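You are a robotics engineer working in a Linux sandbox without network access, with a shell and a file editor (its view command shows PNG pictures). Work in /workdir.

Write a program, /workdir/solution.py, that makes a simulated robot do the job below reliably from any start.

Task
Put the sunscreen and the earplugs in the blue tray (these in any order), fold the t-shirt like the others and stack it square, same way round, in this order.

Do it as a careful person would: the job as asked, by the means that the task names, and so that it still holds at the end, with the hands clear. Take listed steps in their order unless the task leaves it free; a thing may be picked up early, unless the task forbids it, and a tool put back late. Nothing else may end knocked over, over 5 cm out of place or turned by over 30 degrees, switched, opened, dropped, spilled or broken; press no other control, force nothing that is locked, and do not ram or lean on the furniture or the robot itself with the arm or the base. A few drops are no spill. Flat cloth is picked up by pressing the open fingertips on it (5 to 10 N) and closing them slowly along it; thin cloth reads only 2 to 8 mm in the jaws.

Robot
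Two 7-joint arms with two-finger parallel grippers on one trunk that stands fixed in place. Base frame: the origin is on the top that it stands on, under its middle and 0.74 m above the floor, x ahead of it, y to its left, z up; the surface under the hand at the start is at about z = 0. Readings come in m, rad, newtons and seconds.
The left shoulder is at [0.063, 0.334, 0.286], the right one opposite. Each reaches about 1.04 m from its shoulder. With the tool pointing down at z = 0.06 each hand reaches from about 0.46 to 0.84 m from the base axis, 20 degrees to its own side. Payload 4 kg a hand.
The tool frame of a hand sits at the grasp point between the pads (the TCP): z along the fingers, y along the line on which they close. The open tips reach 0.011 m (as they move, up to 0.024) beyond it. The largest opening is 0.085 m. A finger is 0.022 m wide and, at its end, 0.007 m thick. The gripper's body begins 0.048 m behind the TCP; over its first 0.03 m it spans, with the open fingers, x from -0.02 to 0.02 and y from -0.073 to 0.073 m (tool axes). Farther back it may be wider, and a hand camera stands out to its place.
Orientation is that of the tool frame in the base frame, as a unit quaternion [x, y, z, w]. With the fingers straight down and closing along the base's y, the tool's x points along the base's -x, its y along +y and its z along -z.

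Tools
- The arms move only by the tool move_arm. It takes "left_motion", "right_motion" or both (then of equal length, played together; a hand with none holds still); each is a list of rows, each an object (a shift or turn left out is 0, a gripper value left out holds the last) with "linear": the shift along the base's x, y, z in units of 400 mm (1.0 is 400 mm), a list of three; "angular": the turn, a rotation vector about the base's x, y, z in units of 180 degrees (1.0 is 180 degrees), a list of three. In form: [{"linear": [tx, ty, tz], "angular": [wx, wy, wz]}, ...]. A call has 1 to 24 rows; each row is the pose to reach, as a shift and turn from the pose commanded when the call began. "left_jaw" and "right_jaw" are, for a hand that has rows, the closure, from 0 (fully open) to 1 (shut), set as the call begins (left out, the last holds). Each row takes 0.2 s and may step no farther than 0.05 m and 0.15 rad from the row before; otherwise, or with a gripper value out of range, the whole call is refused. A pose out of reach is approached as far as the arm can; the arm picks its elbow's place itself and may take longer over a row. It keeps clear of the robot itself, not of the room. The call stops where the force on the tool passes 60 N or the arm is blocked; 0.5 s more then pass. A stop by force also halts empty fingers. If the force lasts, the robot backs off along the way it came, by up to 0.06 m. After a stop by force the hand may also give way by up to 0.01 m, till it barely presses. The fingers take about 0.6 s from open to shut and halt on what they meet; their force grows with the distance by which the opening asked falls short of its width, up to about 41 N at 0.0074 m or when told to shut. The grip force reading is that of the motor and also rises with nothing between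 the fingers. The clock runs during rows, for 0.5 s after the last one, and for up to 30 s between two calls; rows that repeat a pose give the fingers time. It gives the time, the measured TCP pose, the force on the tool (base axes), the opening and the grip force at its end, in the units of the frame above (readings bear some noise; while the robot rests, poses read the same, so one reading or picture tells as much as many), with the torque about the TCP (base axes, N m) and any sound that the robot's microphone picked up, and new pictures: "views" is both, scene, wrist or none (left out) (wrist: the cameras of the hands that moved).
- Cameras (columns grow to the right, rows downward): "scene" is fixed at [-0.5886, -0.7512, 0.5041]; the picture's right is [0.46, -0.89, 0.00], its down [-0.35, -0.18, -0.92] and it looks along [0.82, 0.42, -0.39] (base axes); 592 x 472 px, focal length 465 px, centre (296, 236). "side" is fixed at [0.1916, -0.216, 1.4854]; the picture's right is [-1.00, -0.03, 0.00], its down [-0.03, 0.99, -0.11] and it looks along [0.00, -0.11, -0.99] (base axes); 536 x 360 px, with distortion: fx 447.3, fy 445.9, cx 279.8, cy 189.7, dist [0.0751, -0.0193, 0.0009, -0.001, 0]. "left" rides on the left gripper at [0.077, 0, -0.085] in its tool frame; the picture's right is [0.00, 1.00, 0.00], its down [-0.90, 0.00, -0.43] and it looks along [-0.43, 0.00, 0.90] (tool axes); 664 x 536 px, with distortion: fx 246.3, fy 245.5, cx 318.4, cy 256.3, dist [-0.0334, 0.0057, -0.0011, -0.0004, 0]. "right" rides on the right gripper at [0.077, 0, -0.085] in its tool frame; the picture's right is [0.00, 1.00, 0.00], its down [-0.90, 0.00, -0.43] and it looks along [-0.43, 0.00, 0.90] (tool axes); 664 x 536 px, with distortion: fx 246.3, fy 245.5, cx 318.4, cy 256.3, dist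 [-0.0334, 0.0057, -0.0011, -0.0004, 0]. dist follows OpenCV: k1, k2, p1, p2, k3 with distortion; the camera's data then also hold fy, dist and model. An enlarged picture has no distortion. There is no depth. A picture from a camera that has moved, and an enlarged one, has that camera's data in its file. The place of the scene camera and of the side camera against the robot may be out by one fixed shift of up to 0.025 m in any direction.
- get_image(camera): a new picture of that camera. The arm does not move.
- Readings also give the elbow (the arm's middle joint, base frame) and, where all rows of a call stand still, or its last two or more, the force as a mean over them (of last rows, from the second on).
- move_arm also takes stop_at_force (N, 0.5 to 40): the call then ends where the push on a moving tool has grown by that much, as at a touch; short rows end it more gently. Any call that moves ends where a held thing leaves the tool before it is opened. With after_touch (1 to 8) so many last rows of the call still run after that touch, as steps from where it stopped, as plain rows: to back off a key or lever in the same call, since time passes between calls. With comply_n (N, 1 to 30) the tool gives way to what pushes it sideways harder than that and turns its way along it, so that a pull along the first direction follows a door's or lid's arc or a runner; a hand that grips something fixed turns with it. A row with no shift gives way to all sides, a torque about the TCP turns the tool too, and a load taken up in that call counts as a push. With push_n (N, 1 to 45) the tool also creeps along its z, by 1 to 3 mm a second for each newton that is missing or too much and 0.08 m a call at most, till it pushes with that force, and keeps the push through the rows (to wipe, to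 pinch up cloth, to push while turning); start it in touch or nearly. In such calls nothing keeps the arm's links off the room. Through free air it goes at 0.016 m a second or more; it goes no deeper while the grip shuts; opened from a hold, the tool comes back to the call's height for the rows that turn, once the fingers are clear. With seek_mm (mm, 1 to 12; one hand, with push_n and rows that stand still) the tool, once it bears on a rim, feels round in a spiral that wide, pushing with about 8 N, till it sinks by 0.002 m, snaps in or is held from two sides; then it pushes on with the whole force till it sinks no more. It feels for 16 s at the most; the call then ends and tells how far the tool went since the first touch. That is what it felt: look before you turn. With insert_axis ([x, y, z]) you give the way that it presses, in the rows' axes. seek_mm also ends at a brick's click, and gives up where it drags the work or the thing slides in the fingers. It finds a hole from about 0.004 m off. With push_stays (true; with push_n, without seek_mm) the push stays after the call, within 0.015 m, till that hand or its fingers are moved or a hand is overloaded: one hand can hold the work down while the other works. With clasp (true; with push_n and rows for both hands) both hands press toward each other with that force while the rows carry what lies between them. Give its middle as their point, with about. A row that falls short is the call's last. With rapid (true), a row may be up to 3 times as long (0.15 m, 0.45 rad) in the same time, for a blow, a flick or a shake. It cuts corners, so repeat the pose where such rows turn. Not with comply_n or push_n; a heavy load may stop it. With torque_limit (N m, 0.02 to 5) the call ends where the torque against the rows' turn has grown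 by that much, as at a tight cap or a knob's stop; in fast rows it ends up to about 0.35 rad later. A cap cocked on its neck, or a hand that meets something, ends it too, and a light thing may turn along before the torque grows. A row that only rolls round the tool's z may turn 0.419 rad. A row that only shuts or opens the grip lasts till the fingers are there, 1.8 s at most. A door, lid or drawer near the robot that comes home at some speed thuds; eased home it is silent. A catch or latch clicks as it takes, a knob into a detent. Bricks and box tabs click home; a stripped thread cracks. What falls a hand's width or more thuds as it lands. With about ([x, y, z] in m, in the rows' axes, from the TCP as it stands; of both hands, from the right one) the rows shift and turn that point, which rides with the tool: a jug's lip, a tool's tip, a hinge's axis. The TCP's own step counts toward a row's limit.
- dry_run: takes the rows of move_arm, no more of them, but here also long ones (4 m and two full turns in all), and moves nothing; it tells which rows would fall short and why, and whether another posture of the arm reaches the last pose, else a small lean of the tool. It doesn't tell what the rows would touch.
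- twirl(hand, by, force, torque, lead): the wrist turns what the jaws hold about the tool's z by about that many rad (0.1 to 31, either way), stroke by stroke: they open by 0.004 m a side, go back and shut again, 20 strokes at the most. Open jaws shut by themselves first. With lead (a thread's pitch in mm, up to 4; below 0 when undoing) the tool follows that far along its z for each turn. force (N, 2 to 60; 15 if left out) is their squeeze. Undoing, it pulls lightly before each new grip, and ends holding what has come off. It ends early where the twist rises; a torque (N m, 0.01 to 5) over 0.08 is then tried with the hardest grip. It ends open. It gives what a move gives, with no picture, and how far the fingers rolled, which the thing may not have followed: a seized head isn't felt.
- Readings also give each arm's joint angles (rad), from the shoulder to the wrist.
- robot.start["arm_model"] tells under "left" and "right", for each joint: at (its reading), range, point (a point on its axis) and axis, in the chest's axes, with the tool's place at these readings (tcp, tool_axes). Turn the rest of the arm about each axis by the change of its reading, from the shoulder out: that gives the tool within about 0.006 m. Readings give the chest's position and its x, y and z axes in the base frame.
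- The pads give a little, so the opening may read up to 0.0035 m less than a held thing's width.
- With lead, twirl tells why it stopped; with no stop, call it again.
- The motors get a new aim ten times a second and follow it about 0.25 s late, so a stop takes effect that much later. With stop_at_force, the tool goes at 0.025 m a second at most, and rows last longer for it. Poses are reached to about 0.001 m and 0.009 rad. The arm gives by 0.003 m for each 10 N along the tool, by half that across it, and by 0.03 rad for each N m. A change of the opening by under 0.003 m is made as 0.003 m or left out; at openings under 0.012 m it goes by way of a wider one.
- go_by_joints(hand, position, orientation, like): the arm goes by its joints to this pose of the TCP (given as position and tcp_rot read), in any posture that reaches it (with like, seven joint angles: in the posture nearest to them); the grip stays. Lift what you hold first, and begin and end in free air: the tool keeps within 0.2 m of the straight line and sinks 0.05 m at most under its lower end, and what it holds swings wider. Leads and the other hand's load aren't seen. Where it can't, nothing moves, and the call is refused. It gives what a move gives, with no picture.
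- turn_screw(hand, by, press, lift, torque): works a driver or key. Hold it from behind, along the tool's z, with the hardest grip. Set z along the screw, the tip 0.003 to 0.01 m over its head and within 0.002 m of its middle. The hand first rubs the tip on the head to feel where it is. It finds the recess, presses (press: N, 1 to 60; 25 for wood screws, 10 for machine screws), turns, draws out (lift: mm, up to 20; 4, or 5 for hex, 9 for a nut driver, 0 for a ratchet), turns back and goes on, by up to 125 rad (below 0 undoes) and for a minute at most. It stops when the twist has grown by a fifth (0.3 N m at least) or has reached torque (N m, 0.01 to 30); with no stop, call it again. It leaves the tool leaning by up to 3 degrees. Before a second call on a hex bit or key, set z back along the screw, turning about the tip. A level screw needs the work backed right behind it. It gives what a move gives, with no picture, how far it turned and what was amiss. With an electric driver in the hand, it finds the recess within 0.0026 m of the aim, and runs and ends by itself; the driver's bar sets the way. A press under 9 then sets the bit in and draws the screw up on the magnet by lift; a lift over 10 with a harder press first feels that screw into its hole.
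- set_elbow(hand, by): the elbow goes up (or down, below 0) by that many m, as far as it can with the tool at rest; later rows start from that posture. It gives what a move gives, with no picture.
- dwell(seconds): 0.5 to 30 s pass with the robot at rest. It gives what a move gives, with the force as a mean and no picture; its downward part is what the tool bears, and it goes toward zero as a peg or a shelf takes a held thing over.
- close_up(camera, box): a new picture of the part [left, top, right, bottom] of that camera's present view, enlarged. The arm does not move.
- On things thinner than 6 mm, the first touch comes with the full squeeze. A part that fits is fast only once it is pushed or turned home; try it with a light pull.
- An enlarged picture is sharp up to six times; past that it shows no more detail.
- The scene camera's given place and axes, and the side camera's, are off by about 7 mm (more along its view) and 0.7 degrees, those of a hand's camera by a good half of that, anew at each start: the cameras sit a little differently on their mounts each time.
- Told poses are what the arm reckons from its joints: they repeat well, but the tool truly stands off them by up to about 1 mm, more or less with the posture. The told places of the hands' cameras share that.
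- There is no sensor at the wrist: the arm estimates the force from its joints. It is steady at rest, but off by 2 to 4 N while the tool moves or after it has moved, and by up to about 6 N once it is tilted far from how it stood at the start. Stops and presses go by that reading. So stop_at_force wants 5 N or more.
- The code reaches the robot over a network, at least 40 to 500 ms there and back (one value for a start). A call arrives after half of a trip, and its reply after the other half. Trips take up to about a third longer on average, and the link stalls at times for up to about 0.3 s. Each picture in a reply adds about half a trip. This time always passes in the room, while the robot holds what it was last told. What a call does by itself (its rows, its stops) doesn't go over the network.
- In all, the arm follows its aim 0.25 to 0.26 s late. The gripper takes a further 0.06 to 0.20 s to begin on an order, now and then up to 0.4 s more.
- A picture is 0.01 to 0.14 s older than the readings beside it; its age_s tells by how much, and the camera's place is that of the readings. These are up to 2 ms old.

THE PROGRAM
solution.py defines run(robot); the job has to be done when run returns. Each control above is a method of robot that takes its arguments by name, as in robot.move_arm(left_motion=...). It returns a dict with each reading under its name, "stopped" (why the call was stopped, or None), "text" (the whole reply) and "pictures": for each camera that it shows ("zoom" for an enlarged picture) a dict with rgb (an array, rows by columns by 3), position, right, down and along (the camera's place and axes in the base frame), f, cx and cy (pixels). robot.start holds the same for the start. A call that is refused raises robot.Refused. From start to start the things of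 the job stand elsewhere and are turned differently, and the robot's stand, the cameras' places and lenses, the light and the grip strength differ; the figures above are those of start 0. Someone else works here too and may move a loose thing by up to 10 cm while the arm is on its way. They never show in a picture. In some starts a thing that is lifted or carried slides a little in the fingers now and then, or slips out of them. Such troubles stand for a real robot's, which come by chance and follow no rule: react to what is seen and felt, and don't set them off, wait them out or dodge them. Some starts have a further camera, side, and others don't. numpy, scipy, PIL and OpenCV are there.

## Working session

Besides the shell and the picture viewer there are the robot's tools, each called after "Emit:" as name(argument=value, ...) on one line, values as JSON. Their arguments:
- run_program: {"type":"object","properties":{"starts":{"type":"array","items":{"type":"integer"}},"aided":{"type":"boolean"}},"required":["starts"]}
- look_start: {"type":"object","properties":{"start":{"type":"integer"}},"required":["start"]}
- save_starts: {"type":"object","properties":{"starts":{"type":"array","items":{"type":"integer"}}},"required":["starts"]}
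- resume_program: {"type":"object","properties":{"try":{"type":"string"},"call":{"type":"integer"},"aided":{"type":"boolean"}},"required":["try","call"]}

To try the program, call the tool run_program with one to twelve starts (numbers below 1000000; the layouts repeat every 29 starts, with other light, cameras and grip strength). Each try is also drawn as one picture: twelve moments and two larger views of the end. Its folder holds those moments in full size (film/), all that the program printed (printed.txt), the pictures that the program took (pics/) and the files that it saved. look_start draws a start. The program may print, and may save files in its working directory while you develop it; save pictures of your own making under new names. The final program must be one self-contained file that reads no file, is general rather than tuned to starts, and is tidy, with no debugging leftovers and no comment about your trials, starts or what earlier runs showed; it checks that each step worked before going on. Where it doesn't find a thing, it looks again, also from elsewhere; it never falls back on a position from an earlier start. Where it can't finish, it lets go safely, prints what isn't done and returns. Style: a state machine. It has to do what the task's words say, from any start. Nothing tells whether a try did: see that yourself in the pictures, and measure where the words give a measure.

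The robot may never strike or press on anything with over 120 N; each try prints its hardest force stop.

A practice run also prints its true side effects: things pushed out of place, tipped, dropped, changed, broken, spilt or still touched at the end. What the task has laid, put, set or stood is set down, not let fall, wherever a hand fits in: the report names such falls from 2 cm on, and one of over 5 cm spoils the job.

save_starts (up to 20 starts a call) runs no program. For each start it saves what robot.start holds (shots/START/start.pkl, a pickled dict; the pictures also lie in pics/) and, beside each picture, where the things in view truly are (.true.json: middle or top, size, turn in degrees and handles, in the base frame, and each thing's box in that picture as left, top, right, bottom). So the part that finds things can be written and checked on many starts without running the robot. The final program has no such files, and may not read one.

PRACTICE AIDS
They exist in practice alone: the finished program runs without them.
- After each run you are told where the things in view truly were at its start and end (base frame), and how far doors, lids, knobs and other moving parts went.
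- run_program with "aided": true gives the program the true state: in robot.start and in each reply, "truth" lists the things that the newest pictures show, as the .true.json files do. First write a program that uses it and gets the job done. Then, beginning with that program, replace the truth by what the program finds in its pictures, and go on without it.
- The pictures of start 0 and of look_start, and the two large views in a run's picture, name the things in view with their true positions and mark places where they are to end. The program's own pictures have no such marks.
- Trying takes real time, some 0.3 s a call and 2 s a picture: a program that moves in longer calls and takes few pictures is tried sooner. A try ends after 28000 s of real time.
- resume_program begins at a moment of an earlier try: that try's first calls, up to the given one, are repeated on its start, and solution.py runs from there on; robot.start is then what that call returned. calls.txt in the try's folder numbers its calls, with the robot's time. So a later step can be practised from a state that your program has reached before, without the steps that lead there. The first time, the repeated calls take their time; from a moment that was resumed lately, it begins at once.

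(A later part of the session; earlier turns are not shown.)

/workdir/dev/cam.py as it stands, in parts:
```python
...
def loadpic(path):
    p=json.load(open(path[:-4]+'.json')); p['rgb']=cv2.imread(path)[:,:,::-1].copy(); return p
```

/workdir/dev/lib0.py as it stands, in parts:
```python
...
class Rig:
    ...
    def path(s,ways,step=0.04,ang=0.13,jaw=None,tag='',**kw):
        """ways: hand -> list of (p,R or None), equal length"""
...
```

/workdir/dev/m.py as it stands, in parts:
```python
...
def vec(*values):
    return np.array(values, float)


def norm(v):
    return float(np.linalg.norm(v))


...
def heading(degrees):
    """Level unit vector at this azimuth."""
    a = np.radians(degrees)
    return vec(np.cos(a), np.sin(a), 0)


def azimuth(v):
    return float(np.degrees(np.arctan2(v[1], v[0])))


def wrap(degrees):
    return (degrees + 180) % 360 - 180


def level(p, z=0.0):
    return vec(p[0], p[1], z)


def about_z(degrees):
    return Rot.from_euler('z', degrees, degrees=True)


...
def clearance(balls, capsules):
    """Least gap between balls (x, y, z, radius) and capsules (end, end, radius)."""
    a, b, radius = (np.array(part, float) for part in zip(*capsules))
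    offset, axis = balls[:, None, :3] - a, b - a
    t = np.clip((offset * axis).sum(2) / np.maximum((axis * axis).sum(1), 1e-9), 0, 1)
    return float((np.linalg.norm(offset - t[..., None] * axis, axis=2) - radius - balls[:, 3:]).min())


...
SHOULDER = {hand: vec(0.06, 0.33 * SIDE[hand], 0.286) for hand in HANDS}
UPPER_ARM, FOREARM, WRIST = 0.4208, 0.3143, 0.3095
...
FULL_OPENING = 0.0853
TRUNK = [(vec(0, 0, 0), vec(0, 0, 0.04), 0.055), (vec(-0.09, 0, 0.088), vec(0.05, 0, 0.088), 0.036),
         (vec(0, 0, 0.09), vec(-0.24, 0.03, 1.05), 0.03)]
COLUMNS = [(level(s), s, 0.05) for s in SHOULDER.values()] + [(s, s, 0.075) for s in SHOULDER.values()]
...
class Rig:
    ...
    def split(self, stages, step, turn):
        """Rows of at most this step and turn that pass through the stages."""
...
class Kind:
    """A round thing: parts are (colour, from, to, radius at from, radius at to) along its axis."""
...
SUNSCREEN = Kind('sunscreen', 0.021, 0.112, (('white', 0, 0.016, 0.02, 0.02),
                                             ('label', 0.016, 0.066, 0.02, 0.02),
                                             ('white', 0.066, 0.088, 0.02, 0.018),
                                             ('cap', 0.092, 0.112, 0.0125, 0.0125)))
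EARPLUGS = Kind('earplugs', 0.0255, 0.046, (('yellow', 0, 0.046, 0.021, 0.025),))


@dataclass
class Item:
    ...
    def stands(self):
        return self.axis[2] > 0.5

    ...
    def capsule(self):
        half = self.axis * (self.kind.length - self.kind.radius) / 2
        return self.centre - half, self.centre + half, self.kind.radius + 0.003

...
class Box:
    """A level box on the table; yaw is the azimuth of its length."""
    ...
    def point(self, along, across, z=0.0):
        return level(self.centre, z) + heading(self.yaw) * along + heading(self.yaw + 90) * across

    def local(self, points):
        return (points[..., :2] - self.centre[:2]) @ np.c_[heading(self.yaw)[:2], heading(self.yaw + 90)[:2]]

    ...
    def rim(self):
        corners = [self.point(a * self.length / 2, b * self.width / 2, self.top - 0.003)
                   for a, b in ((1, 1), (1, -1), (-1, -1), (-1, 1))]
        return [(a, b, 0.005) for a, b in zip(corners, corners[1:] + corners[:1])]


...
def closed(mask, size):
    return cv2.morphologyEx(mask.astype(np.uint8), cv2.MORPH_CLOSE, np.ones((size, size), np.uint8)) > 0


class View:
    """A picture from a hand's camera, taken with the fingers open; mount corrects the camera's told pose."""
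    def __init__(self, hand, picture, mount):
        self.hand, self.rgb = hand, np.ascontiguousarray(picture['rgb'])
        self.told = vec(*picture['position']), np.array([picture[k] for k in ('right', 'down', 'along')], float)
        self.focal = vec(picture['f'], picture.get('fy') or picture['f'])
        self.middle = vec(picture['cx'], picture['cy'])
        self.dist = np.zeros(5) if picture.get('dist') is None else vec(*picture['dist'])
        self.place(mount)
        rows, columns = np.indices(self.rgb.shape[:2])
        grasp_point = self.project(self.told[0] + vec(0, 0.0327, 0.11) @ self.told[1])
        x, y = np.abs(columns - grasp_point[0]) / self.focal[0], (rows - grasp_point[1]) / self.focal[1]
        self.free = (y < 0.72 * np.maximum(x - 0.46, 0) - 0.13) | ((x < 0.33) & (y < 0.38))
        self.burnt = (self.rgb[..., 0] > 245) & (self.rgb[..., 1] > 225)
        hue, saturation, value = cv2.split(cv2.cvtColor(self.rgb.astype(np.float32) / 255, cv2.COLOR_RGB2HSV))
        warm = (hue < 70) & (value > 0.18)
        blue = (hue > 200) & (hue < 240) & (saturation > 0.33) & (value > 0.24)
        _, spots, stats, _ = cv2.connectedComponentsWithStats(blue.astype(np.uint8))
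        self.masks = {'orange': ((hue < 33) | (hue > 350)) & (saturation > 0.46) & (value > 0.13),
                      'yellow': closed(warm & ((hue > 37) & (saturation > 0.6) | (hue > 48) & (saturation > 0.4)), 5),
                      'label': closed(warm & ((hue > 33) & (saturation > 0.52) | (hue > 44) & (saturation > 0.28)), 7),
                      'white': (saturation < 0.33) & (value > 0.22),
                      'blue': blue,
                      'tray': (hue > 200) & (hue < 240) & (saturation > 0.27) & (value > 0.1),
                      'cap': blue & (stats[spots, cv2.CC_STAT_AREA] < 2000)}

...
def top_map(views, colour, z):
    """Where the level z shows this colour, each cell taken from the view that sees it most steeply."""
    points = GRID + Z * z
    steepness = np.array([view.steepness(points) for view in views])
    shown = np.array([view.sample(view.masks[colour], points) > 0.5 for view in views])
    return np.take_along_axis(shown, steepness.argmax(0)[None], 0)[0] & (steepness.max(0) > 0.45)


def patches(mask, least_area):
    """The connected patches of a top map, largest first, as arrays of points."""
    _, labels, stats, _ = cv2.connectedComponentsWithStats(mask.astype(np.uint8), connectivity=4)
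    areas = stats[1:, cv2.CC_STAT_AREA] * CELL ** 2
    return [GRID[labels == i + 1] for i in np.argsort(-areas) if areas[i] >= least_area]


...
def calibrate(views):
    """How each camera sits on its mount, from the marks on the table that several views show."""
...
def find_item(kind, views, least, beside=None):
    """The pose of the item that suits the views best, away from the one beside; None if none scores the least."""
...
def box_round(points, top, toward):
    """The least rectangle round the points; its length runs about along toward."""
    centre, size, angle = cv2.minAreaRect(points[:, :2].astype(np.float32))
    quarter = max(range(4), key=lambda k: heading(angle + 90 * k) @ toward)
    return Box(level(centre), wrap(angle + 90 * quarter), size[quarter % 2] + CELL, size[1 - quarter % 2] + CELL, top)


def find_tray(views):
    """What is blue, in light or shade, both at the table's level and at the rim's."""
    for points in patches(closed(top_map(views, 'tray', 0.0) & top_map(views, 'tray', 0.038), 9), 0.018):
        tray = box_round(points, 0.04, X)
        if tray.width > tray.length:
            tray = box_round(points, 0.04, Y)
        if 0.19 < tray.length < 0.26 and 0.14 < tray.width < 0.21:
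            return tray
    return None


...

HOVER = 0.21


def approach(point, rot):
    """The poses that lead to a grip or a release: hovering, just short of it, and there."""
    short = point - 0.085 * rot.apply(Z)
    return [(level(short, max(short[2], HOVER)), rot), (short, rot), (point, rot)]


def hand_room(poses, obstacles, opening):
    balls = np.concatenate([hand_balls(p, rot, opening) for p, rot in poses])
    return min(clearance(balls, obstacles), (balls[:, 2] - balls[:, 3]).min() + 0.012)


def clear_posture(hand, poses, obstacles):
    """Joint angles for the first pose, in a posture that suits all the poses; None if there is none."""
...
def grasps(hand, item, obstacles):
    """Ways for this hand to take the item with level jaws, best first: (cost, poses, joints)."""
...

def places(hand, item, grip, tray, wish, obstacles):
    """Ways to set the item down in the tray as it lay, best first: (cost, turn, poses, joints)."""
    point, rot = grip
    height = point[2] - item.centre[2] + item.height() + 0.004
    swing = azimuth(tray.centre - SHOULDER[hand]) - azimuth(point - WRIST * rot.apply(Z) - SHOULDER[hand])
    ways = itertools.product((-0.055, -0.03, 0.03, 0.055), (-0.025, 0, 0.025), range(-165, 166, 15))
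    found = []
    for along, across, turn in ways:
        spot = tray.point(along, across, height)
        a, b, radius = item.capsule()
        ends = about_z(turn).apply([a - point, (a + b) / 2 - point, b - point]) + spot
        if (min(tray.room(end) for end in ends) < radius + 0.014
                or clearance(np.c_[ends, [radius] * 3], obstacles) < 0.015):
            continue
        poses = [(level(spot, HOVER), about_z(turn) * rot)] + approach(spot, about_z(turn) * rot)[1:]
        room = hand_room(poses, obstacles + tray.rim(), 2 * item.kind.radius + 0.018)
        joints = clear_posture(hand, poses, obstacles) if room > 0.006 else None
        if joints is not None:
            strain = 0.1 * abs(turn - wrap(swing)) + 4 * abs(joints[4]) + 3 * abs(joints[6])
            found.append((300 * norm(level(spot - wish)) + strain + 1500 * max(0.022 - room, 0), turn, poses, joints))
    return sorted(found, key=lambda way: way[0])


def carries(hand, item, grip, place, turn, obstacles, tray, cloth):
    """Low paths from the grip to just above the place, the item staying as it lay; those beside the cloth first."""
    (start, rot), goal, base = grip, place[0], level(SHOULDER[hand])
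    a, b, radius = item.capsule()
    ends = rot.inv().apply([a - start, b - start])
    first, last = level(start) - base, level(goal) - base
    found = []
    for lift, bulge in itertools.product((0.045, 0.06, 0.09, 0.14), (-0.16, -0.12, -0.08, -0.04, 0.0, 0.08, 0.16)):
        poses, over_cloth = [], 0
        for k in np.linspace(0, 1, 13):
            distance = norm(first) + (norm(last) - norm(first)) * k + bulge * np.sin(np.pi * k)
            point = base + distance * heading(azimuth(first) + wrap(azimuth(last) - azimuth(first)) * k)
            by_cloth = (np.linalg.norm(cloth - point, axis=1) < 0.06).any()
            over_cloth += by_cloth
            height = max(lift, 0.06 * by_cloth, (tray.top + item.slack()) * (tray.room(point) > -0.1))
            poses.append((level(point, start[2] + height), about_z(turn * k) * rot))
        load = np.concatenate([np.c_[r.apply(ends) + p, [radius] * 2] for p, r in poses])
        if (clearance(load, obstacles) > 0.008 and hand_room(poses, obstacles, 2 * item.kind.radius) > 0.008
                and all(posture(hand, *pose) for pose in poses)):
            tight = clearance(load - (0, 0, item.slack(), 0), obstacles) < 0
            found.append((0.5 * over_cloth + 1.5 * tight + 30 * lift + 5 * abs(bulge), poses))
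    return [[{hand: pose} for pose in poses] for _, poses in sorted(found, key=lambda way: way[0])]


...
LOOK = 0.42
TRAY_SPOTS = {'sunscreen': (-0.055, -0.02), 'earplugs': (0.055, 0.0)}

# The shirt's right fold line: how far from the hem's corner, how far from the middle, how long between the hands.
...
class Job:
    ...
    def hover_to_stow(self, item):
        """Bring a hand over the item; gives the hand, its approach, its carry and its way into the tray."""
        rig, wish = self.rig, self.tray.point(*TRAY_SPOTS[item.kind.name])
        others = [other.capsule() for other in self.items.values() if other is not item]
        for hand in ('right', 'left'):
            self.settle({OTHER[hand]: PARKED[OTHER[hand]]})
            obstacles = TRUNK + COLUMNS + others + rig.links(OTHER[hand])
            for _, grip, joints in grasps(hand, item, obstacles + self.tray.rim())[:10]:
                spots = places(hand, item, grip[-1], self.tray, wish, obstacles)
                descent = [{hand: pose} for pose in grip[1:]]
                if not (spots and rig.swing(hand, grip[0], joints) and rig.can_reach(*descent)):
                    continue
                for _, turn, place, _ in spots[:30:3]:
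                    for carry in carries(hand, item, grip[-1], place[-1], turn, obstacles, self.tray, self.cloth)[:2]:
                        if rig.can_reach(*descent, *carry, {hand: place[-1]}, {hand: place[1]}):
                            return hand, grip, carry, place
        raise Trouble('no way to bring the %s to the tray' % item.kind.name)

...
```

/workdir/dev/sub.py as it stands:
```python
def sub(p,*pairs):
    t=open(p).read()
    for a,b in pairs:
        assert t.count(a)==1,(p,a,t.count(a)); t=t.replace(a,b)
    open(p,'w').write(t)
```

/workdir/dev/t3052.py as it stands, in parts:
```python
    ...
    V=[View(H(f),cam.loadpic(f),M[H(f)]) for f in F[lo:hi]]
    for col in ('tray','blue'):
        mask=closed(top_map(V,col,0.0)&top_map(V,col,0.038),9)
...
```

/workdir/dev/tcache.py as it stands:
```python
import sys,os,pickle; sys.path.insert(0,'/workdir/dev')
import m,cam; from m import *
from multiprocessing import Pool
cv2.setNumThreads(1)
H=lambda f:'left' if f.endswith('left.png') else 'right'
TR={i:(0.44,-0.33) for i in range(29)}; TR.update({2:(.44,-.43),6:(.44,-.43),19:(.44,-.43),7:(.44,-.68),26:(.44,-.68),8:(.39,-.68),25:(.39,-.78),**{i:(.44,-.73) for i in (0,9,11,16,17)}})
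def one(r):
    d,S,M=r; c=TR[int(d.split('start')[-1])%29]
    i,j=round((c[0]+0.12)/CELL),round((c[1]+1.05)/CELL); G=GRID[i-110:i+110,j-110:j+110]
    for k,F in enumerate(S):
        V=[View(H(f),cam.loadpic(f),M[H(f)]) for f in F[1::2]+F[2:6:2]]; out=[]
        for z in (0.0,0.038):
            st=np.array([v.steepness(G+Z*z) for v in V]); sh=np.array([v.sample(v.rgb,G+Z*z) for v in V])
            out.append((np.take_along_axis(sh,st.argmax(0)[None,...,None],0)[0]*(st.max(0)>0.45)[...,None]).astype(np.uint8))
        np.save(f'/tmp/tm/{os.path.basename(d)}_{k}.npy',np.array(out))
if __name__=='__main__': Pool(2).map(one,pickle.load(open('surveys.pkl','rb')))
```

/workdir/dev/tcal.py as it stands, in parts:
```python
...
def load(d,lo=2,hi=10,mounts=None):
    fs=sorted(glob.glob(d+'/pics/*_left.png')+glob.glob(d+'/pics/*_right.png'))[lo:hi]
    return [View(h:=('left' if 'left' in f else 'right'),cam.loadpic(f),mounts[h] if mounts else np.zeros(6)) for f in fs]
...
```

View /workdir/dev/o.png

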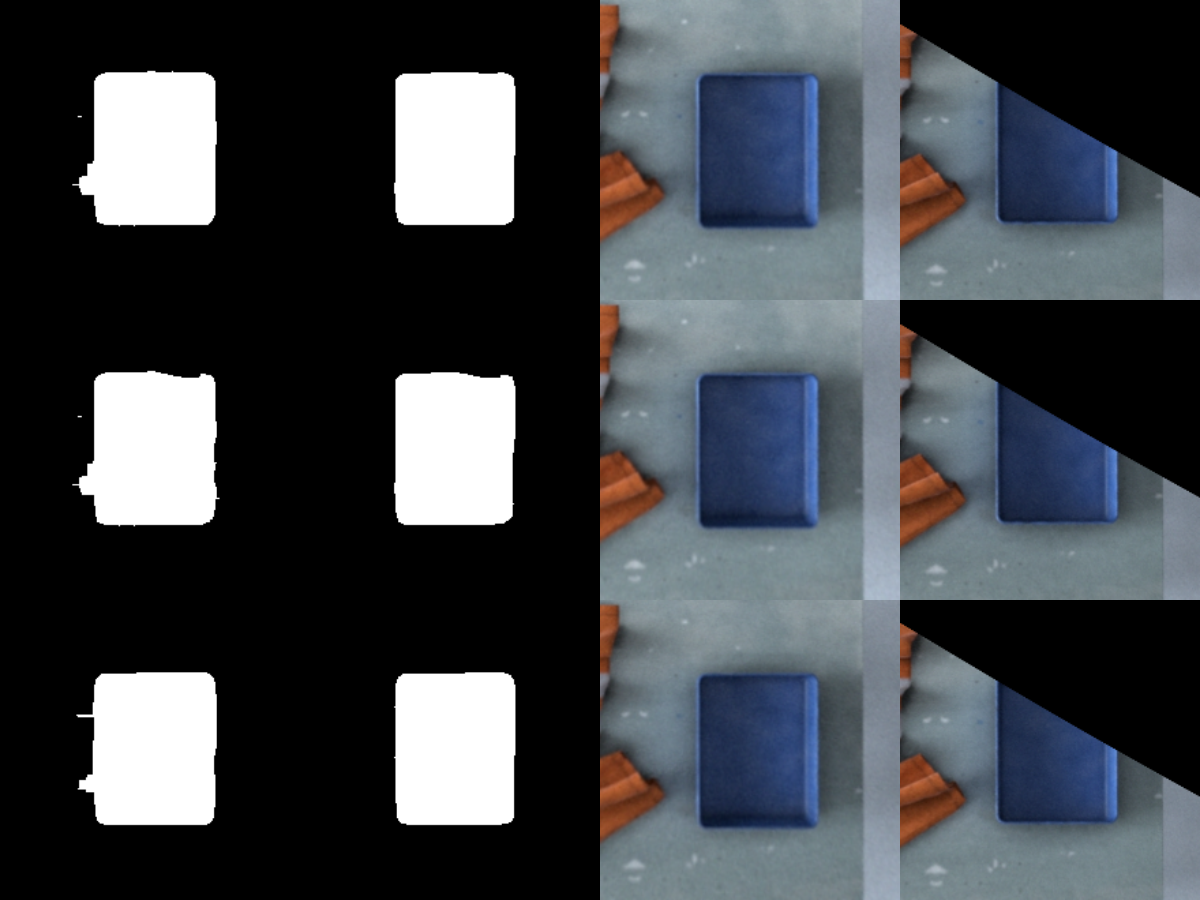

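```bash
cd /workdir/dev; cat tt3.py; cat > t3052b.py <<'EOF'
import sys,glob,os; sys.path.insert(0,'/workdir/dev')
import m,cam; from m import *; from mont import mont
m.note=lambda *a: None
d='/workdir/runs/037_start3052'
F=sorted(f for f in glob.glob(d+'/pics/*.png') if f.endswith(('left.png','right.png')) and not os.path.basename(f).startswith('000'))
H=lambda f:'left' if f.endswith('left.png') else 'right'
V=[View(H(f),cam.loadpic(f),np.zeros(6)) for f in F[:8]]; M=calibrate(V); ims=[]
for lo,hi in ((136,147),(156,167)):
    V=[View(H(f),cam.loadpic(f),M[H(f)]) for f in F if lo<=int(os.path.basename(f)[:3])<=hi]
    tray=find_tray(V); s=find_item(SUNSCREEN,V,0.6); e=find_item(EARPLUGS,V,0.6,s)
    print(tray); print(np.round(s.centre,3),s.stands() or round(azimuth(s.axis)),round(s.score,2))
    print(np.round(e.centre,3),e.stands() or round(azimuth(e.axis)),round(e.score,2))
    if tray is None: tray=Box(vec(.441,-.678,0),0,.224,.178,.04)
    for hand in ('right','left'):
        ob=TRUNK+COLUMNS+[s.capsule()]
        for c,g,j in grasps(hand,e,ob+tray.rim())[:10]:
            z=g[-1][1].apply(Z); P=places(hand,e,g[-1],tray,tray.point(0.055,0),ob); print('  ',hand,round(c),'lean',round(np.degrees(np.arccos(-z[2]))),'to',round(azimuth(z)),'cam',round(azimuth(g[-1][1].apply(X))),np.round(j,1),'room',round(hand_room(g,ob,FULL_OPENING),3),len(P), [(np.round(tray.local(p[2][-1][0]),3).tolist(),p[1]) for p in P[:3]])
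EOF
python t3052b.py; sed -n 120,175p ../runs/037_start3052/calls.txt | tr '\n' ';'
```

```text
import sys,pickle; sys.path.insert(0,'/workdir/dev')
import m,cam; from m import *
from tcache import TR,H
m.note=lambda *a: None
for d,S,M in pickle.load(open('surveys.pkl','rb')):
    n=int(d.split('start')[-1])
    if n not in (3046,2032,3036,890,3050,744,2037): continue
    out=[]
    for F in S:
        V=[View(H(f),cam.loadpic(f),M[H(f)]) for f in F]; t=find_tray(V)
        out.append(t and (round(norm(t.centre[:2]-TR[n%29])*1000),round(t.length,3),round(t.width,3)))
    if n==3046:
        s=find_item(SUNSCREEN,V,0.6); e=find_item(EARPLUGS,V,0.6,s); print(s,e)
    print(n,out,flush=True)
Box(centre=array([ 0.44 , -0.667,  0.   ]), yaw=0.0, length=0.2259999771118164, width=0.20400002193450928, top=0.04)
[ 0.408 -0.69   0.025] -157 0.94
[ 0.072 -0.532  0.023] True 0.9
   right 17 lean 15 to 90 cam -90 [-1.5  0.1  0.   2.1 -0.   1.2 -0. ] room 0.027 0 []
   right 17 lean 15 to 105 cam -75 [-1.4  0.1  0.   2.1  0.   1.2  0.1] room 0.027 0 []
   right 18 lean 15 to 75 cam -105 [-1.6  0.1  0.   2.1 -0.1  1.2 -0.2] room 0.027 0 []
   right 18 lean 15 to 120 cam -60 [-1.4  0.1  0.   2.1  0.1  1.2  0.3] room 0.027 0 []
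   right 18 lean 15 to 60 cam -120 [-1.7  0.1  0.   2.1 -0.1  1.1 -0.3] room 0.027 0 []
   right 19 lean 15 to 135 cam -45 [-1.3  0.1  0.   2.1  0.1  1.1  0.4] room 0.027 0 []
   right 19 lean 15 to 45 cam -135 [-1.8  0.1  0.   2.2 -0.2  1.1 -0.5] room 0.027 0 []
   right 24 lean 30 to 90 cam -90 [-1.5  0.4  0.   1.9 -0.   1.4 -0. ] room 0.028 0 []
   right 24 lean 30 to 105 cam -75 [-1.4  0.4  0.   1.9  0.1  1.4  0.1] room 0.028 0 []
   right 24 lean 30 to 75 cam -105 [-1.7  0.4  0.   1.9 -0.1  1.4 -0.1] room 0.028 0 []
None
[ 0.408 -0.689  0.027] -157 0.94
[ 0.071 -0.532  0.023] True 0.9
   right 17 lean 15 to 90 cam -90 [-1.5  0.1  0.   2.1 -0.   1.2 -0. ] room 0.027 0 []
   right 17 lean 15 to 105 cam -75 [-1.4  0.1  0.   2.1  0.   1.2  0.1] room 0.027 0 []
   right 18 lean 15 to 75 cam -105 [-1.6  0.1  0.   2.1 -0.1  1.2 -0.2] room 0.027 0 []
   right 18 lean 15 to 120 cam -60 [-1.4  0.1  0.   2.1  0.1  1.2  0.3] room 0.027 0 []
   right 18 lean 15 to 60 cam -120 [-1.7  0.1  0.   2.1 -0.1  1.1 -0.3] room 0.027 0 []
   right 19 lean 15 to 135 cam -45 [-1.3  0.1  0.   2.1  0.1  1.1  0.4] room 0.027 0 []
   right 19 lean 15 to 45 cam -135 [-1.8  0.1  0.   2.2 -0.2  1.1 -0.5] room 0.027 0 []
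   right 24 lean 30 to 90 cam -90 [-1.5  0.4  0.   1.9 -0.   1.4 -0. ] room 0.028 0 []
   right 24 lean 30 to 105 cam -75 [-1.4  0.4  0.   1.9  0.1  1.4  0.1] room 0.028 0 []
   right 24 lean 30 to 75 cam -105 [-1.7  0.4  0.   1.9 -0.1  1.4 -0.1] room 0.028 0 []
120 306.5 s get_image;121 317.6 s go_by_joints;122 321.5 s go_by_joints;123 323.3 s dwell;124 324.4 s move_arm;125 326.3 s go_by_joints;126 329.0 s go_by_joints;127 330.1 s move_arm;128 330.5 s get_image;129 331.2 s get_image;130 334.9 s move_arm;131 335.3 s get_image;132 335.9 s get_image;133 339.2 s move_arm;134 339.6 s get_image;135 340.3 s get_image;136 344.8 s move_arm;137 345.2 s get_image;138 345.8 s get_image;139 357.6 s go_by_joints;140 360.4 s go_by_joints;141 361.7 s move_arm;142 362.1 s get_image;143 362.8 s get_image;144 366.5 s move_arm;145 366.9 s get_image;146 367.6 s get_image;147 370.5 s move_arm;148 370.9 s get_image;149 371.5 s get_image;150 374.8 s move_arm;151 375.2 s get_image;152 375.9 s get_image;153 402.1 s go_by_joints;154 405.8 s go_by_joints;155 407.6 s dwell;156 408.7 s move_arm;157 410.5 s go_by_joints;158 413.1 s go_by_joints;159 414.2 s move_arm;160 414.6 s get_image;161 415.3 s get_image;162 419.0 s move_arm;163 419.4 s get_image;164 420.1 s get_image;165 423.4 s move_arm;166 423.8 s get_image;167 424.5 s get_image;168 429.0 s move_arm;169 429.4 s get_image;170 430.0 s get_image;171 443.2 s go_by_joints;172 447.0 s go_by_joints;173 448.9 s dwell;174 450.8 s move_arm;175 452.6 s go_by_joints;
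```

```bash
cd /workdir/dev; python f1.py 037_start3059; sed -n 260,500p src/d_job.py
```

```text
206_left.png [array([ 19., -58.]), array([ 10., -63.])]
214_left.png [array([ 18., -69.]), array([ -3., -52.])]
226_left.png [array([   9., -122.]), array([  3., -34.])]

        start, gap, hang = (hem + shoulder) / 2, norm(hem - shoulder), release - X * way * ZIGZAG_OUT[0][0]
        self.carry_cloth(line(start + Z * 0.12, gap + 0.03, 0), line((start + hang) / 2 + Z * 0.35, gap + 0.08, 0.3),
                         line(0.2 * start + 0.8 * hang + Z * 0.52, 0.56, 0.62, 15), line(hang + Z * 0.54, 0.62, 1, 25))
        self.carry_cloth(*zigzag(ZIGZAG_OUT), step=0.03)
        self.carry_cloth(*zigzag(ZIGZAG_BACK), step=0.025)
        self.let_go()
        self.strip = Strip(release - way * vec(0.135, 0.35, 0), way * Y, 0.69, 0.27)
        self.shirt_step = self.check_strip
        return self.check_strip

    def measure_strip(self, settle):
        middle, views = self.strip.collar + self.strip.hemward * 0.35, []
        for shift in (0 * X, -0.08 * X, 0.05 * X):
            views += self.look(settle, left=middle + shift + Y * 0.2, right=middle + shift - Y * 0.2)
            strip = find_strip(views, self.pile, self.strip.hemward)
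            if strip:
                return strip
        raise Hopeless('the t-shirt does not lie in a strip')

    def check_strip(self):
        self.strip = self.measure_strip(False)
        print('strip', np.round([self.strip.length, self.strip.width], 3))  #D
        if not (0.62 < self.strip.length < 0.76 and 0.22 < self.strip.width < 0.34):
            raise Hopeless('the sides of the t-shirt are not folded in')
        self.shirt_step = self.fetch_pile
        return self.fetch_pile

    # ------------------------------------------------------------ stacking

    def over_pile(self):
        """The height of the cloth on the pile, and a picture from straight above it."""
        views = [view for across in (-0.1, 0.1, 0.0) for view in self.look(left=self.pile.point(0, across))]
        return cloth_level(views, GRID[::3, ::3][self.pile.room(GRID[::3, ::3]) > 0.02]), views[-1]

    def locate_pile(self):
        for shift in (0.0, 0.1, -0.1):
            guess = replace(self.pile, centre=self.pile.point(0, shift))
            found = track(self.look(left=guess.centre)[0], self.pattern, guess)
            if found:
                note('located', np.round(found.centre - self.pile.centre, 3), round(found.yaw - self.pile.yaw, 1))  #D
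                return found
        raise Trouble('the pile is not where it should be')

    def pile_astray(self):
        return self.pile_home is not None and norm(self.pile.centre - self.pile_home.centre) > 0.03

    def push_pile(self, centre, yaw):
        """Slide the pile there with the left hand's two open fingers against its side."""
        rig, pile = self.rig, self.pile
        shift, turn = level(centre - pile.centre), wrap(yaw - pile.yaw)
        along, across = about_z(-pile.yaw - turn / 2).apply(shift)[:2]
        side = -np.sign(across)
        contact = side * pile.width / 2 * np.clip(along / across, -0.6, 0.6)

        def stage(k, back, z):
            moved = replace(pile, centre=pile.centre + shift * k, yaw=pile.yaw + turn * k)
            at = moved.point(contact, side * (pile.width / 2 + 0.0065 + back), z)
            return {'left': reach('left', at, moved.yaw + 180 + 90 * side, -side * 22 * heading(moved.yaw + 90))}

        rig.go(stage(0, 0.06, 0.25), stage(0, 0.04, 0.06), opening={'left': FULL_OPENING})
        rig.go(stage(0, 0.03, 0.0215), stop_at_force=15)
        rig.go(*[stage(k, 0, 0.0215) for k in (0, 0.5, 1)], step=0.012)
        self.pile = replace(pile, centre=centre, yaw=yaw)
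        rig.go(stage(1, 0.035, 0.025), stage(1, 0.07, 0.2))

    def fetch_pile(self):
        """Measure the pile, and slide it nearer if the right hand can't reach it."""
        self.count('reaching the pile', 6)
        if self.pile_home is None:
            top, view = self.over_pile()
            self.pile = self.pile_home = folded_at([view], self.pile, top) or self.pile
            self.pattern = pattern_on(view, self.pile, 0.012)
            note('pile', self.pile)  #D
        else:
            self.pile = self.locate_pile()
        if self.pile.centre[1] < BOTH_HANDS_REACH + 0.025:
            return self.stack
        self.push_pile(vec(np.clip(self.pile.centre[0], 0.40, 0.43), BOTH_HANDS_REACH, 0), 0.0)
        return self.fetch_pile

    def stack(self):
        """Lift the strip by its middle, so that it hangs double, and lay it on the pile collar first."""
        self.count('stacking', 3)
        rig, pile, strip = self.rig, self.pile, self.measure_strip(True)
        # Sliding the pile may rumple the hem, so the earlier measure is the better one unless the strip has moved.
        if norm(strip.collar - self.strip.collar) < 0.02 and strip.hemward @ self.strip.hemward > 0.998:
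            strip = self.strip
        middle = strip.collar + strip.hemward * CROSS_FOLD
        far, near = HANDS[::-1] if strip.hemward[1] > 0 else HANDS
        outward = SIDE[far] * np.cross(Z, strip.hemward)
        yaw, turn = azimuth(outward) + 180, wrap(pile.yaw - azimuth(strip.hemward))
        between = outward * SPAN - strip.hemward * SKEW[far]
        points = {far: middle + between / 2, near: middle - between / 2}
        holds = {far: level_pinch(far, points[far], yaw, 2.0), near: (yaw, 10 * outward)}
        note('middle', middle, yaw, holds[far], turn)  #D

        def line(centre, turned):
            stage = {}
            for hand, side in ((far, 1), (near, -1)):
                first_yaw, way = holds[hand][0], side * about_z(turn * turned).apply(outward)
                point = centre + way * (SPAN + STRETCH) / 2
                now = max(first_yaw + (yaw + turn - first_yaw) * turned, azimuth(point - SHOULDER[hand]) + 25)
                stage[hand] = reach(hand, point, now, -np.interp(turned, (0, 1), (12, CURL[hand])) * way)
            return stage

        self.settle({near: PARKED[near]})
        rig.go({far: reach(far, points[far] + Z * 0.2, *holds[far])})
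        self.pinch(far, points[far], holds[far], 0.06, 8, DOUBLE)
        self.carry_cloth({far: reach(far, points[far] + Z * 0.04, holds[far][0], -12 * outward)}, turn=0.1)
        rig.go({near: line(middle + Z * 0.24 - outward * 0.07, 0)[near]})
        self.pinch(near, points[near], holds[near], 0.06, 8, DOUBLE)

        end, ahead = pile.point(pile.length / 2 - 0.014, 0, pile.top), heading(pile.yaw)
        start, high = end - ahead * (CROSS_FOLD - 0.003), pile.top + 0.42
        self.carry_cloth(line(middle + Z * 0.15, 0), line(middle + Z * high, 0), step=0.04)
        self.carry_cloth(*[line(level(middle + (start - middle) * k, high), turned)
                           for k, turned in ((0.3, 0.4), (0.65, 0.8), (1, 1))], step=0.03, turn=0.1)
        self.carry_cloth(line(start + Z * (CROSS_FOLD + 0.013), 1), line(start + Z * (CROSS_FOLD - 0.002), 1),
                         *[line(end - ahead * short + Z * z, 1) for short, z in LAYING], step=0.03)
        self.shirt_step = self.tuck_sides
        self.let_go()
        rig.move({**rig.shifted(['left'], vec(-0.05, 0.1, 0.1)), **rig.shifted(['right'], vec(-0.08, -0.15, 0.1))})
        return self.tuck_sides

    def tuck_sides(self):
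        """Scoop up the edges that hang over the pile's sides and push them in, each with the hand on its side."""
        rig, pile = self.rig, self.pile
        self.shirt_step = self.check_stack
        aside = {'right': reach('right', vec(0.45, pile.centre[1] - 0.55, 0.35), 200)}
        self.settle({**aside, 'left': reach('left', level(pile.centre, LOOK), 180)})
        for allowed, depth in TUCKS:
            view = self.look(left=pile.centre)[0]
            edges = {hand: overhang(view, pile, SIDE[hand]) for hand in HANDS}
            print('edges', np.round(np.array(list(edges.values())).ravel() * 1000).astype(int))  #D
            spots = {hand: np.clip(at, -0.085, 0.135) for hand, (far, at) in edges.items() if allowed < far < 0.05}
            if not spots:
                break
            if depth == TUCKS[0][1]: keep(self, view, 0.06)  #D

            def stage(out, z):
                return {hand: reach(hand, pile.point(along, SIDE[hand] * (pile.width / 2 + 0.011 + out), z),
                                    pile.yaw + 270, -SIDE[hand] * 20 * heading(pile.yaw + 90))
                        for hand, along in spots.items()}

            rig.go(stage(0.075, 0.2), stage(0.06, 0.07), opening=dict.fromkeys(spots, 0.06))
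            rig.go(stage(0.055, 0.042), stop_at_force=15)
            rig.go(stage(0.012, 0.042), stage(0, 0.063), stage(-depth, 0.063), step=0.01)
            rig.go(stage(0.045, 0.068), stage(0.075, 0.2))
            rig.go(aside)
        return self.check_stack

    def check_stack(self):
        """Compare the new top of the pile with the old one."""
        pile = self.pile
        top, view = self.over_pile()
        print('edges', np.round(np.array([overhang(view, pile, s) for s in (1, -1)]).ravel() * 1000).astype(int))  #D
        shirt = track(view, self.pattern, replace(pile, top=top))
        outline = folded_at([view], pile, (top + pile.top) / 2)
        keep(self, view, top)  #D
        print('stack', shirt and (np.round(pile.local(shirt.centre), 3), round(shirt.yaw - pile.yaw, 1)), outline and np.round([*pile.local(outline.centre), outline.length, outline.width, top], 3))  #D
        if top < pile.top + 0.01 or shirt is None or outline is None:
            self.flaw = 'the t-shirt does not lie on the pile like the others'
        elif (max(*np.abs(pile.local(shirt.centre)), outline.length - pile.length, outline.width - pile.width) > NEAT
              or abs(shirt.yaw - pile.yaw) > 7):
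            self.flaw = 'the t-shirt is not square with the pile'
        elif max(overhang(view, pile, side)[0] for side in (1, -1)) > STICKING_OUT:
            self.flaw = 'an edge of the t-shirt sticks out'
        else:
            self.flaw = None
        self.pile = replace(pile, top=top)
        self.pattern = pattern_on(view, self.pile, 0.012)
        self.shirt_step = self.return_pile
        return self.return_pile

    def return_pile(self):
        self.count('putting the pile back', 6)
        self.pile = self.locate_pile()
        if self.pile_astray():
            self.push_pile(self.pile_home.centre, self.pile_home.yaw)
            return self.return_pile
        self.shirt_step = None
        if self.tries['putting the pile back'] > 1: keep(self, None, 0.06)  #D
        return None if not DEV['items'] else self.survey  #D
        return self.survey

    # ------------------------------------------------------------ when something goes wrong

    def free_hands(self):
        """Set down whatever is held and raise the hands."""
        rig = self.rig
        rig.wait(0.8)
        for hand in sorted(self.holding):
            if rig.opening(hand) > 0.001:
                self.set_down(hand, 0.03 if rig.opening(hand) > 0.02 else 0.06)
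        self.holding.clear()
        rig.stay(HANDS, opening={hand: max(rig.opening(hand), 0.05) for hand in HANDS})
        for hand in HANDS:
            point, rot = rig.pose(hand)
            back = point - 0.06 * rot.apply(Z)
            if point[2] < HOVER:
                rig.move({hand: (back, rot)}, {hand: (level(back, max(back[2], HOVER)), rot)}, step=0.03)

    def recover(self, why):
        print('Trouble: %s.' % why)
        note('TROUBLE', why)  #D
        self.tries['recovering'] += 1
        try:
            self.free_hands()
        except self.rig.robot.Refused as refusal:
            print('Trouble: %s.' % refusal)
        if self.tries['recovering'] > 8:
            return None
        if not isinstance(why, Hopeless):
            return self.survey
        if self.pile_astray() and self.shirt_step != self.return_pile:
            self.shirt_step = self.return_pile
            return self.survey
        return None

    def report(self):
        undone = ['%s not in the tray' % name for name in self.unstowed()]
        undone += [self.flaw] if self.flaw else []
        undone += ['the pile is not back in its place'] if self.pile_astray() else []
        print('Not done: %s.' % '; '.join(undone) if undone else 'Done.')


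def run(robot):
    job = Job(robot)
    state = job.survey
    while state:
        note('STATE', state.__name__)  #D
        try:
            state = state()
        except (Trouble, robot.Refused) as why:
            state = job.recover(why)
    job.report()
```

View /workdir/dev/o.png

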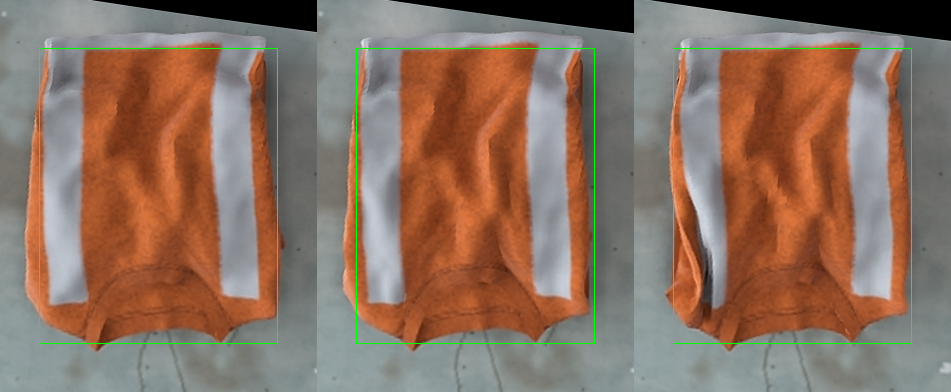

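```bash
cd /workdir/dev; nproc; cp -r src src_037b 2>/dev/null; cp m.py m_old.py; python - <<'EOF'
from sub import sub
sub('src/b_see.py',
('''    """What is blue, in light or shade, both at the table's level and at the rim's."""
    for points in patches(closed(top_map(views, 'tray', 0.0) & top_map(views, 'tray', 0.038), 9), 0.018):
        tray = box_round(points, 0.04, X)
        if tray.width > tray.length:
            tray = box_round(points, 0.04, Y)
        if 0.19 < tray.length < 0.26 and 0.14 < tray.width < 0.21:
            return tray
    return None
''','''    """What is blue both at the table's level and at the rim's, with or without the shade, and has the tray's size."""
    def misfit(box):
        return norm(vec(box.length, box.width) - TRAY_SIZE)

    maps = [top_map(views, colour, 0.0) & top_map(views, colour, 0.038) for colour in ('blue', 'dim blue')]
    boxes = [box_round(points, 0.04, toward) for blue in maps for points in patches(closed(blue, 9), 0.018)
             for toward in (X, Y)]
    return min((box for box in boxes if misfit(box) < 0.035), key=misfit, default=None)
'''),
("""'tray': (hue > 200)""","""'dim blue': (hue > 200)"""),
("""EARPLUGS = Kind('earplugs', 0.0255, 0.046, (('yellow', 0, 0.046, 0.021, 0.025),))
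""","""EARPLUGS = Kind('earplugs', 0.0255, 0.046, (('yellow', 0, 0.046, 0.021, 0.025),))
TRAY_SIZE = 0.225, 0.177
"""))
s=open('src/c_plan.py').read()
a=s.index('def places('); b=s.index('def carries(')
s=s[:a]+'''def places(hand, item, grip, tray, obstacles):
    """Ways to set the item down in the tray as it lay, leaving room for the other, best first: (cost, turn, poses)."""
    (point, rot), (a, b, radius) = grip, item.capsule()
    height = point[2] - item.centre[2] + item.height() + 0.004
    swing = azimuth(tray.centre - SHOULDER[hand]) - azimuth(point - WRIST * rot.apply(Z) - SHOULDER[hand])
    wishes = {name: tray.point(*spot) for name, spot in TRAY_SPOTS.items()}
    wish = wishes.pop(item.kind.name)
    spare = [(spot, spot + Z * tray.top, 0.04) for spot in wishes.values()]
    along, across = vec(tray.length, tray.width) / 2 - radius - 0.015
    spots = [tray.point(u, v, height) for u in np.linspace(-along, along, 9) for v in np.linspace(-across, across, 7)]
    ways = []
    for turn in range(-165, 166, 15):
        body, turned = about_z(turn).apply([a - point, (a + b) / 2 - point, b - point]), about_z(turn) * rot
        for spot in spots:
            balls = np.c_[body + spot, [radius] * 3]
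            gap = clearance(balls, obstacles)
            if tray.room(balls).min() < radius + 0.014 or gap < -0.008:
                continue
            poses = [(level(spot, HOVER), turned)] + approach(spot, turned)[1:]
            room = hand_room(poses, obstacles + tray.rim(), 2 * item.kind.radius + 0.018)
            tight = max(0.022 - room, 0) + max(0.015 - gap, 0) + max(-clearance(balls, spare), 0)
            if room > 0.006:
                ways.append((300 * norm(level(spot - wish)) + 0.1 * abs(turn - wrap(swing)) + 1500 * tight, turn, poses))
    found = []
    for cost, turn, poses in sorted(ways, key=lambda way: way[0]):
        joints = clear_posture(hand, poses, obstacles) if len(found) < 120 else None
        if joints is not None:
            found.append((cost + 4 * abs(joints[4]) + 3 * abs(joints[6]), turn, poses))
    return sorted(found, key=lambda way: way[0])


'''+s[b:]
s=s.replace('HOVER = 0.21\n',"HOVER = 0.21\nTRAY_SPOTS = {'sunscreen': (-0.055, -0.02), 'earplugs': (0.055, 0.0)}\n")
open('src/c_plan.py','w').write(s)
sub('src/d_job.py',
("TRAY_SPOTS = {'sunscreen': (-0.055, -0.02), 'earplugs': (0.055, 0.0)}\n",""),
("        rig, wish = self.rig, self.tray.point(*TRAY_SPOTS[item.kind.name])\n","        rig = self.rig\n"),
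("places(hand, item, grip[-1], self.tray, wish, obstacles)","places(hand, item, grip[-1], self.tray, obstacles)"),
("for _, turn, place, _ in spots[:30:3]:","for _, turn, place in spots[:100:10]:"))
EOF
python build.py dev m.py a_base b_see c_plan d_job
cat > tplace.py <<'EOF'
import sys,time; sys.path.insert(0,'/workdir/dev')
import m,m_old as o; from m import *
from tcache import TR
tray=Box(vec(.441,-.678,0),0,.224,.178,.04)
def show(P): return len(P),[(round(p[0]),np.round(tray.local(p[2][-1][0]),3).tolist(),p[1]) for p in P[:2]]
e=Item(EARPLUGS,vec(.072,-.532,.023),Z); s=Item(SUNSCREEN,vec(.1,-.2,.056),Z)
def case(it,other,tag):
    ob=TRUNK+COLUMNS+[other.capsule()]
    G=grasps('right',it,ob+tray.rim())
    if not G: print(tag,'no grasp'); return None
    g=G[0][1]; t=time.time(); P=places('right',it,g[-1],tray,ob); t=time.time()-t
    Q=o.places('right',it,g[-1],tray,tray.point(*TRAY_SPOTS[it.kind.name]),ob)
    print(tag,'%.1fs'%t,show(P),'old',show(Q)[0],show(Q)[1][:1],flush=True); return P
for T in sorted({tuple(np.round(v,2)) for v in (TR.values() if isinstance(TR,dict) else TR)})[::3]:
    tray=Box(vec(*T,0),0,.224,.178,.04); print('TRAY',T)
    case(s,e,'sun stand'); case(e,Item(SUNSCREEN,tray.point(-.055,-.02,.06),Z),'ear')
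    for az in (0,60,120):
        ly=Item(SUNSCREEN,vec(.15,-.2,.021),heading(az)); P=case(ly,e,'sun lying %d'%az)
        if P:
            put=Item(SUNSCREEN,level(P[0][2][-1][0],.025),heading(az+P[0][1])); case(e,put,'   then ear (axis %d)'%(az+P[0][1]))
tray=Box(vec(.441,-.678,0),0,.224,.178,.04)
for c,az in (((.408,-.69),-157),((.441,-.678),0),((.441,-.678),35),((.441,-.678),90)):
    case(e,Item(SUNSCREEN,vec(*c,.025),heading(az)),'blocked %s %d'%(c,az))
EOF
python tplace.py
```

```text
2
TRAY (np.float64(0.39), np.float64(-0.78))
sun stand 0.9s (120, [(8, [-0.055, -0.017], -90), (10, [-0.055, -0.017], -75)]) old 204 [(11, [-0.055, -0.025], -75)]
ear 0.7s (120, [(6, [0.051, 0.0], 60), (7, [0.051, 0.0], 75)]) old 70 [(6, [0.055, 0.0], 75)]
sun lying 0 0.4s (120, [(21, [-0.036, -0.0], -105), (26, [-0.018, -0.0], -105)]) old 62 [(23, [-0.03, -0.0], -105)]
   then ear (axis -105) 0.5s (120, [(6, [0.051, 0.0], 60), (7, [0.051, 0.0], 75)]) old 65 [(6, [0.055, 0.0], 75)]
sun lying 60 0.4s (120, [(24, [-0.036, -0.0], -165), (29, [-0.018, -0.0], -165)]) old 60 [(26, [-0.03, -0.0], -165)]
   then ear (axis -105) 0.6s (120, [(6, [0.051, 0.0], 60), (7, [0.051, 0.0], 75)]) old 65 [(6, [0.055, 0.0], 75)]
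sun lying 120 0.4s (120, [(23, [-0.036, -0.0], -75), (24, [-0.036, -0.0], -60)]) old 62 [(19, [-0.03, -0.0], -135)]
   then ear (axis 45) 0.5s (120, [(10, [0.051, -0.015], 60), (11, [0.051, 0.0], 60)]) old 28 [(6, [0.055, 0.0], 75)]
TRAY (np.float64(0.44), np.float64(-0.68))
sun stand 1.0s (120, [(3, [-0.055, -0.017], -105), (4, [-0.055, -0.017], -135)]) old 234 [(4, [-0.055, -0.025], -105)]
ear 0.7s (120, [(4, [0.051, 0.0], 60), (6, [0.051, 0.0], 75)]) old 73 [(4, [0.055, 0.0], 75)]
sun lying 0 0.5s (120, [(16, [-0.036, -0.0], -90), (18, [-0.036, -0.0], -75)]) old 74 [(18, [-0.03, -0.0], -90)]
   then ear (axis -90) 0.6s (120, [(4, [0.051, 0.0], 60), (6, [0.051, 0.0], 75)]) old 54 [(4, [0.055, 0.0], 75)]
sun lying 60 0.5s (120, [(19, [-0.036, -0.0], -150), (21, [-0.036, -0.0], -135)]) old 72 [(21, [-0.03, -0.0], -150)]
   then ear (axis -90) 0.6s (120, [(4, [0.051, 0.0], 60), (6, [0.051, 0.0], 75)]) old 54 [(4, [0.055, 0.0], 75)]
sun lying 120 0.6s (120, [(22, [-0.036, -0.0], -75), (23, [-0.036, -0.0], -60)]) old 71 [(18, [-0.03, -0.0], -135)]
   then ear (axis 45) 0.5s (120, [(8, [0.051, -0.015], 60), (9, [0.051, 0.0], 60)]) old 31 [(4, [0.055, 0.0], 75)]
blocked (0.408, -0.69) -157 0.5s (92, [(22, [0.069, 0.0], 90), (24, [0.069, -0.015], 90)]) old 0 []
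blocked (0.441, -0.678) 0 0.3s (34, [(72, [0.034, 0.045], 0), (73, [0.051, -0.045], 15)]) old 0 []
blocked (0.441, -0.678) 35 0.3s (40, [(42, [0.051, -0.045], 15), (43, [0.051, -0.03], 45)]) old 0 []
blocked (0.441, -0.678) 90 0.5s (108, [(11, [0.069, 0.0], 90), (18, [0.069, 0.015], 90)]) old 0 []
```

```bash
cd /workdir/dev; cat > tt4.py <<'EOF'
import sys,pickle,glob,os; sys.path.insert(0,'/workdir/dev')
import m,cam; from m import *
from tcache import TR,H
from multiprocessing import Pool
m.note=lambda *a: None
def one(e):
    d,S,M=e; n=int(d.split('start')[-1]); out=[]
    for F in (S[:1]+S[-1:]):
        V=[View(H(f),cam.loadpic(f),M[H(f)]) for f in F]; t=find_tray(V)
        out.append(t and (round(norm(t.centre[:2]-TR[n%29])*1000),round(t.length*1000),round(t.width*1000),round(t.yaw)))
    return n,out
E=pickle.load(open('surveys.pkl','rb')); print(len(E))
E=[e for e in E if int(e[0].split('start')[-1]) in (3046,2032,3036,890,3050,744,2037)]+E[-24::2]
with Pool(4) as p:
    for r in p.imap(one,E): print(r,flush=True)
EOF
OMP_NUM_THREADS=1 timeout 400 python tt4.py; sed -i "s/for col in ('tray','blue')/for col in ()/" t3052.py; python t3052.py | tail -3
```

```text
74
(744, [(2, 224, 173, -1), (2, 222, 172, 0)])
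(2032, [(1, 220, 168, 0), (1, 220, 168, 0)])
(2037, [(1, 224, 176, 0), (1, 224, 176, 0)])
(890, [(2, 226, 176, 0), (2, 224, 178, 0)])
(3036, [(1, 220, 168, 0), (1, 220, 168, 0)])
(3046, [(1, 220, 172, 0), (0, 218, 170, 0)])
(3050, [(4, 226, 178, 0), (3, 226, 178, 0)])
(3028, [(2, 222, 172, 0), (4, 220, 170, 0)])
(3030, [(3, 224, 176, 0), (3, 223, 175, -1)])
(3032, [(1, 224, 176, 0), (1, 222, 176, 0)])
(3034, [(1, 224, 172, 0), (1, 224, 174, 0)])
(3036, [(1, 220, 168, 0), (1, 220, 168, 0)])
(3038, [(2, 222, 170, 0), (2, 221, 168, -1)])
(3040, [(1, 224, 170, 0), (1, 224, 172, 0)])
(3042, [(3, 220, 172, 0), (3, 220, 172, 0)])
(3044, [(1, 224, 172, 0), (2, 224, 174, 0)])
(3046, [(1, 220, 172, 0), (0, 218, 170, 0)])
(3048, [(3, 222, 172, 0), (3, 224, 172, 0)])
(3050, [(4, 226, 178, 0), (3, 226, 178, 0)])
Box(centre=array([ 0.44099998, -0.67799997,  0.        ]), yaw=0.0, length=0.22399997305870056, width=0.17799999904632569, top=0.04)
Box(centre=array([ 0.44054958, -0.678231  ,  0.        ]), yaw=-0.7538528442382812, length=0.22503330898284912, width=0.1771163750886917, top=0.04)
Box(centre=array([ 0.44099995, -0.67799997,  0.        ]), yaw=0.0, length=0.22399994325637818, width=0.1779999692440033, top=0.04)
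```

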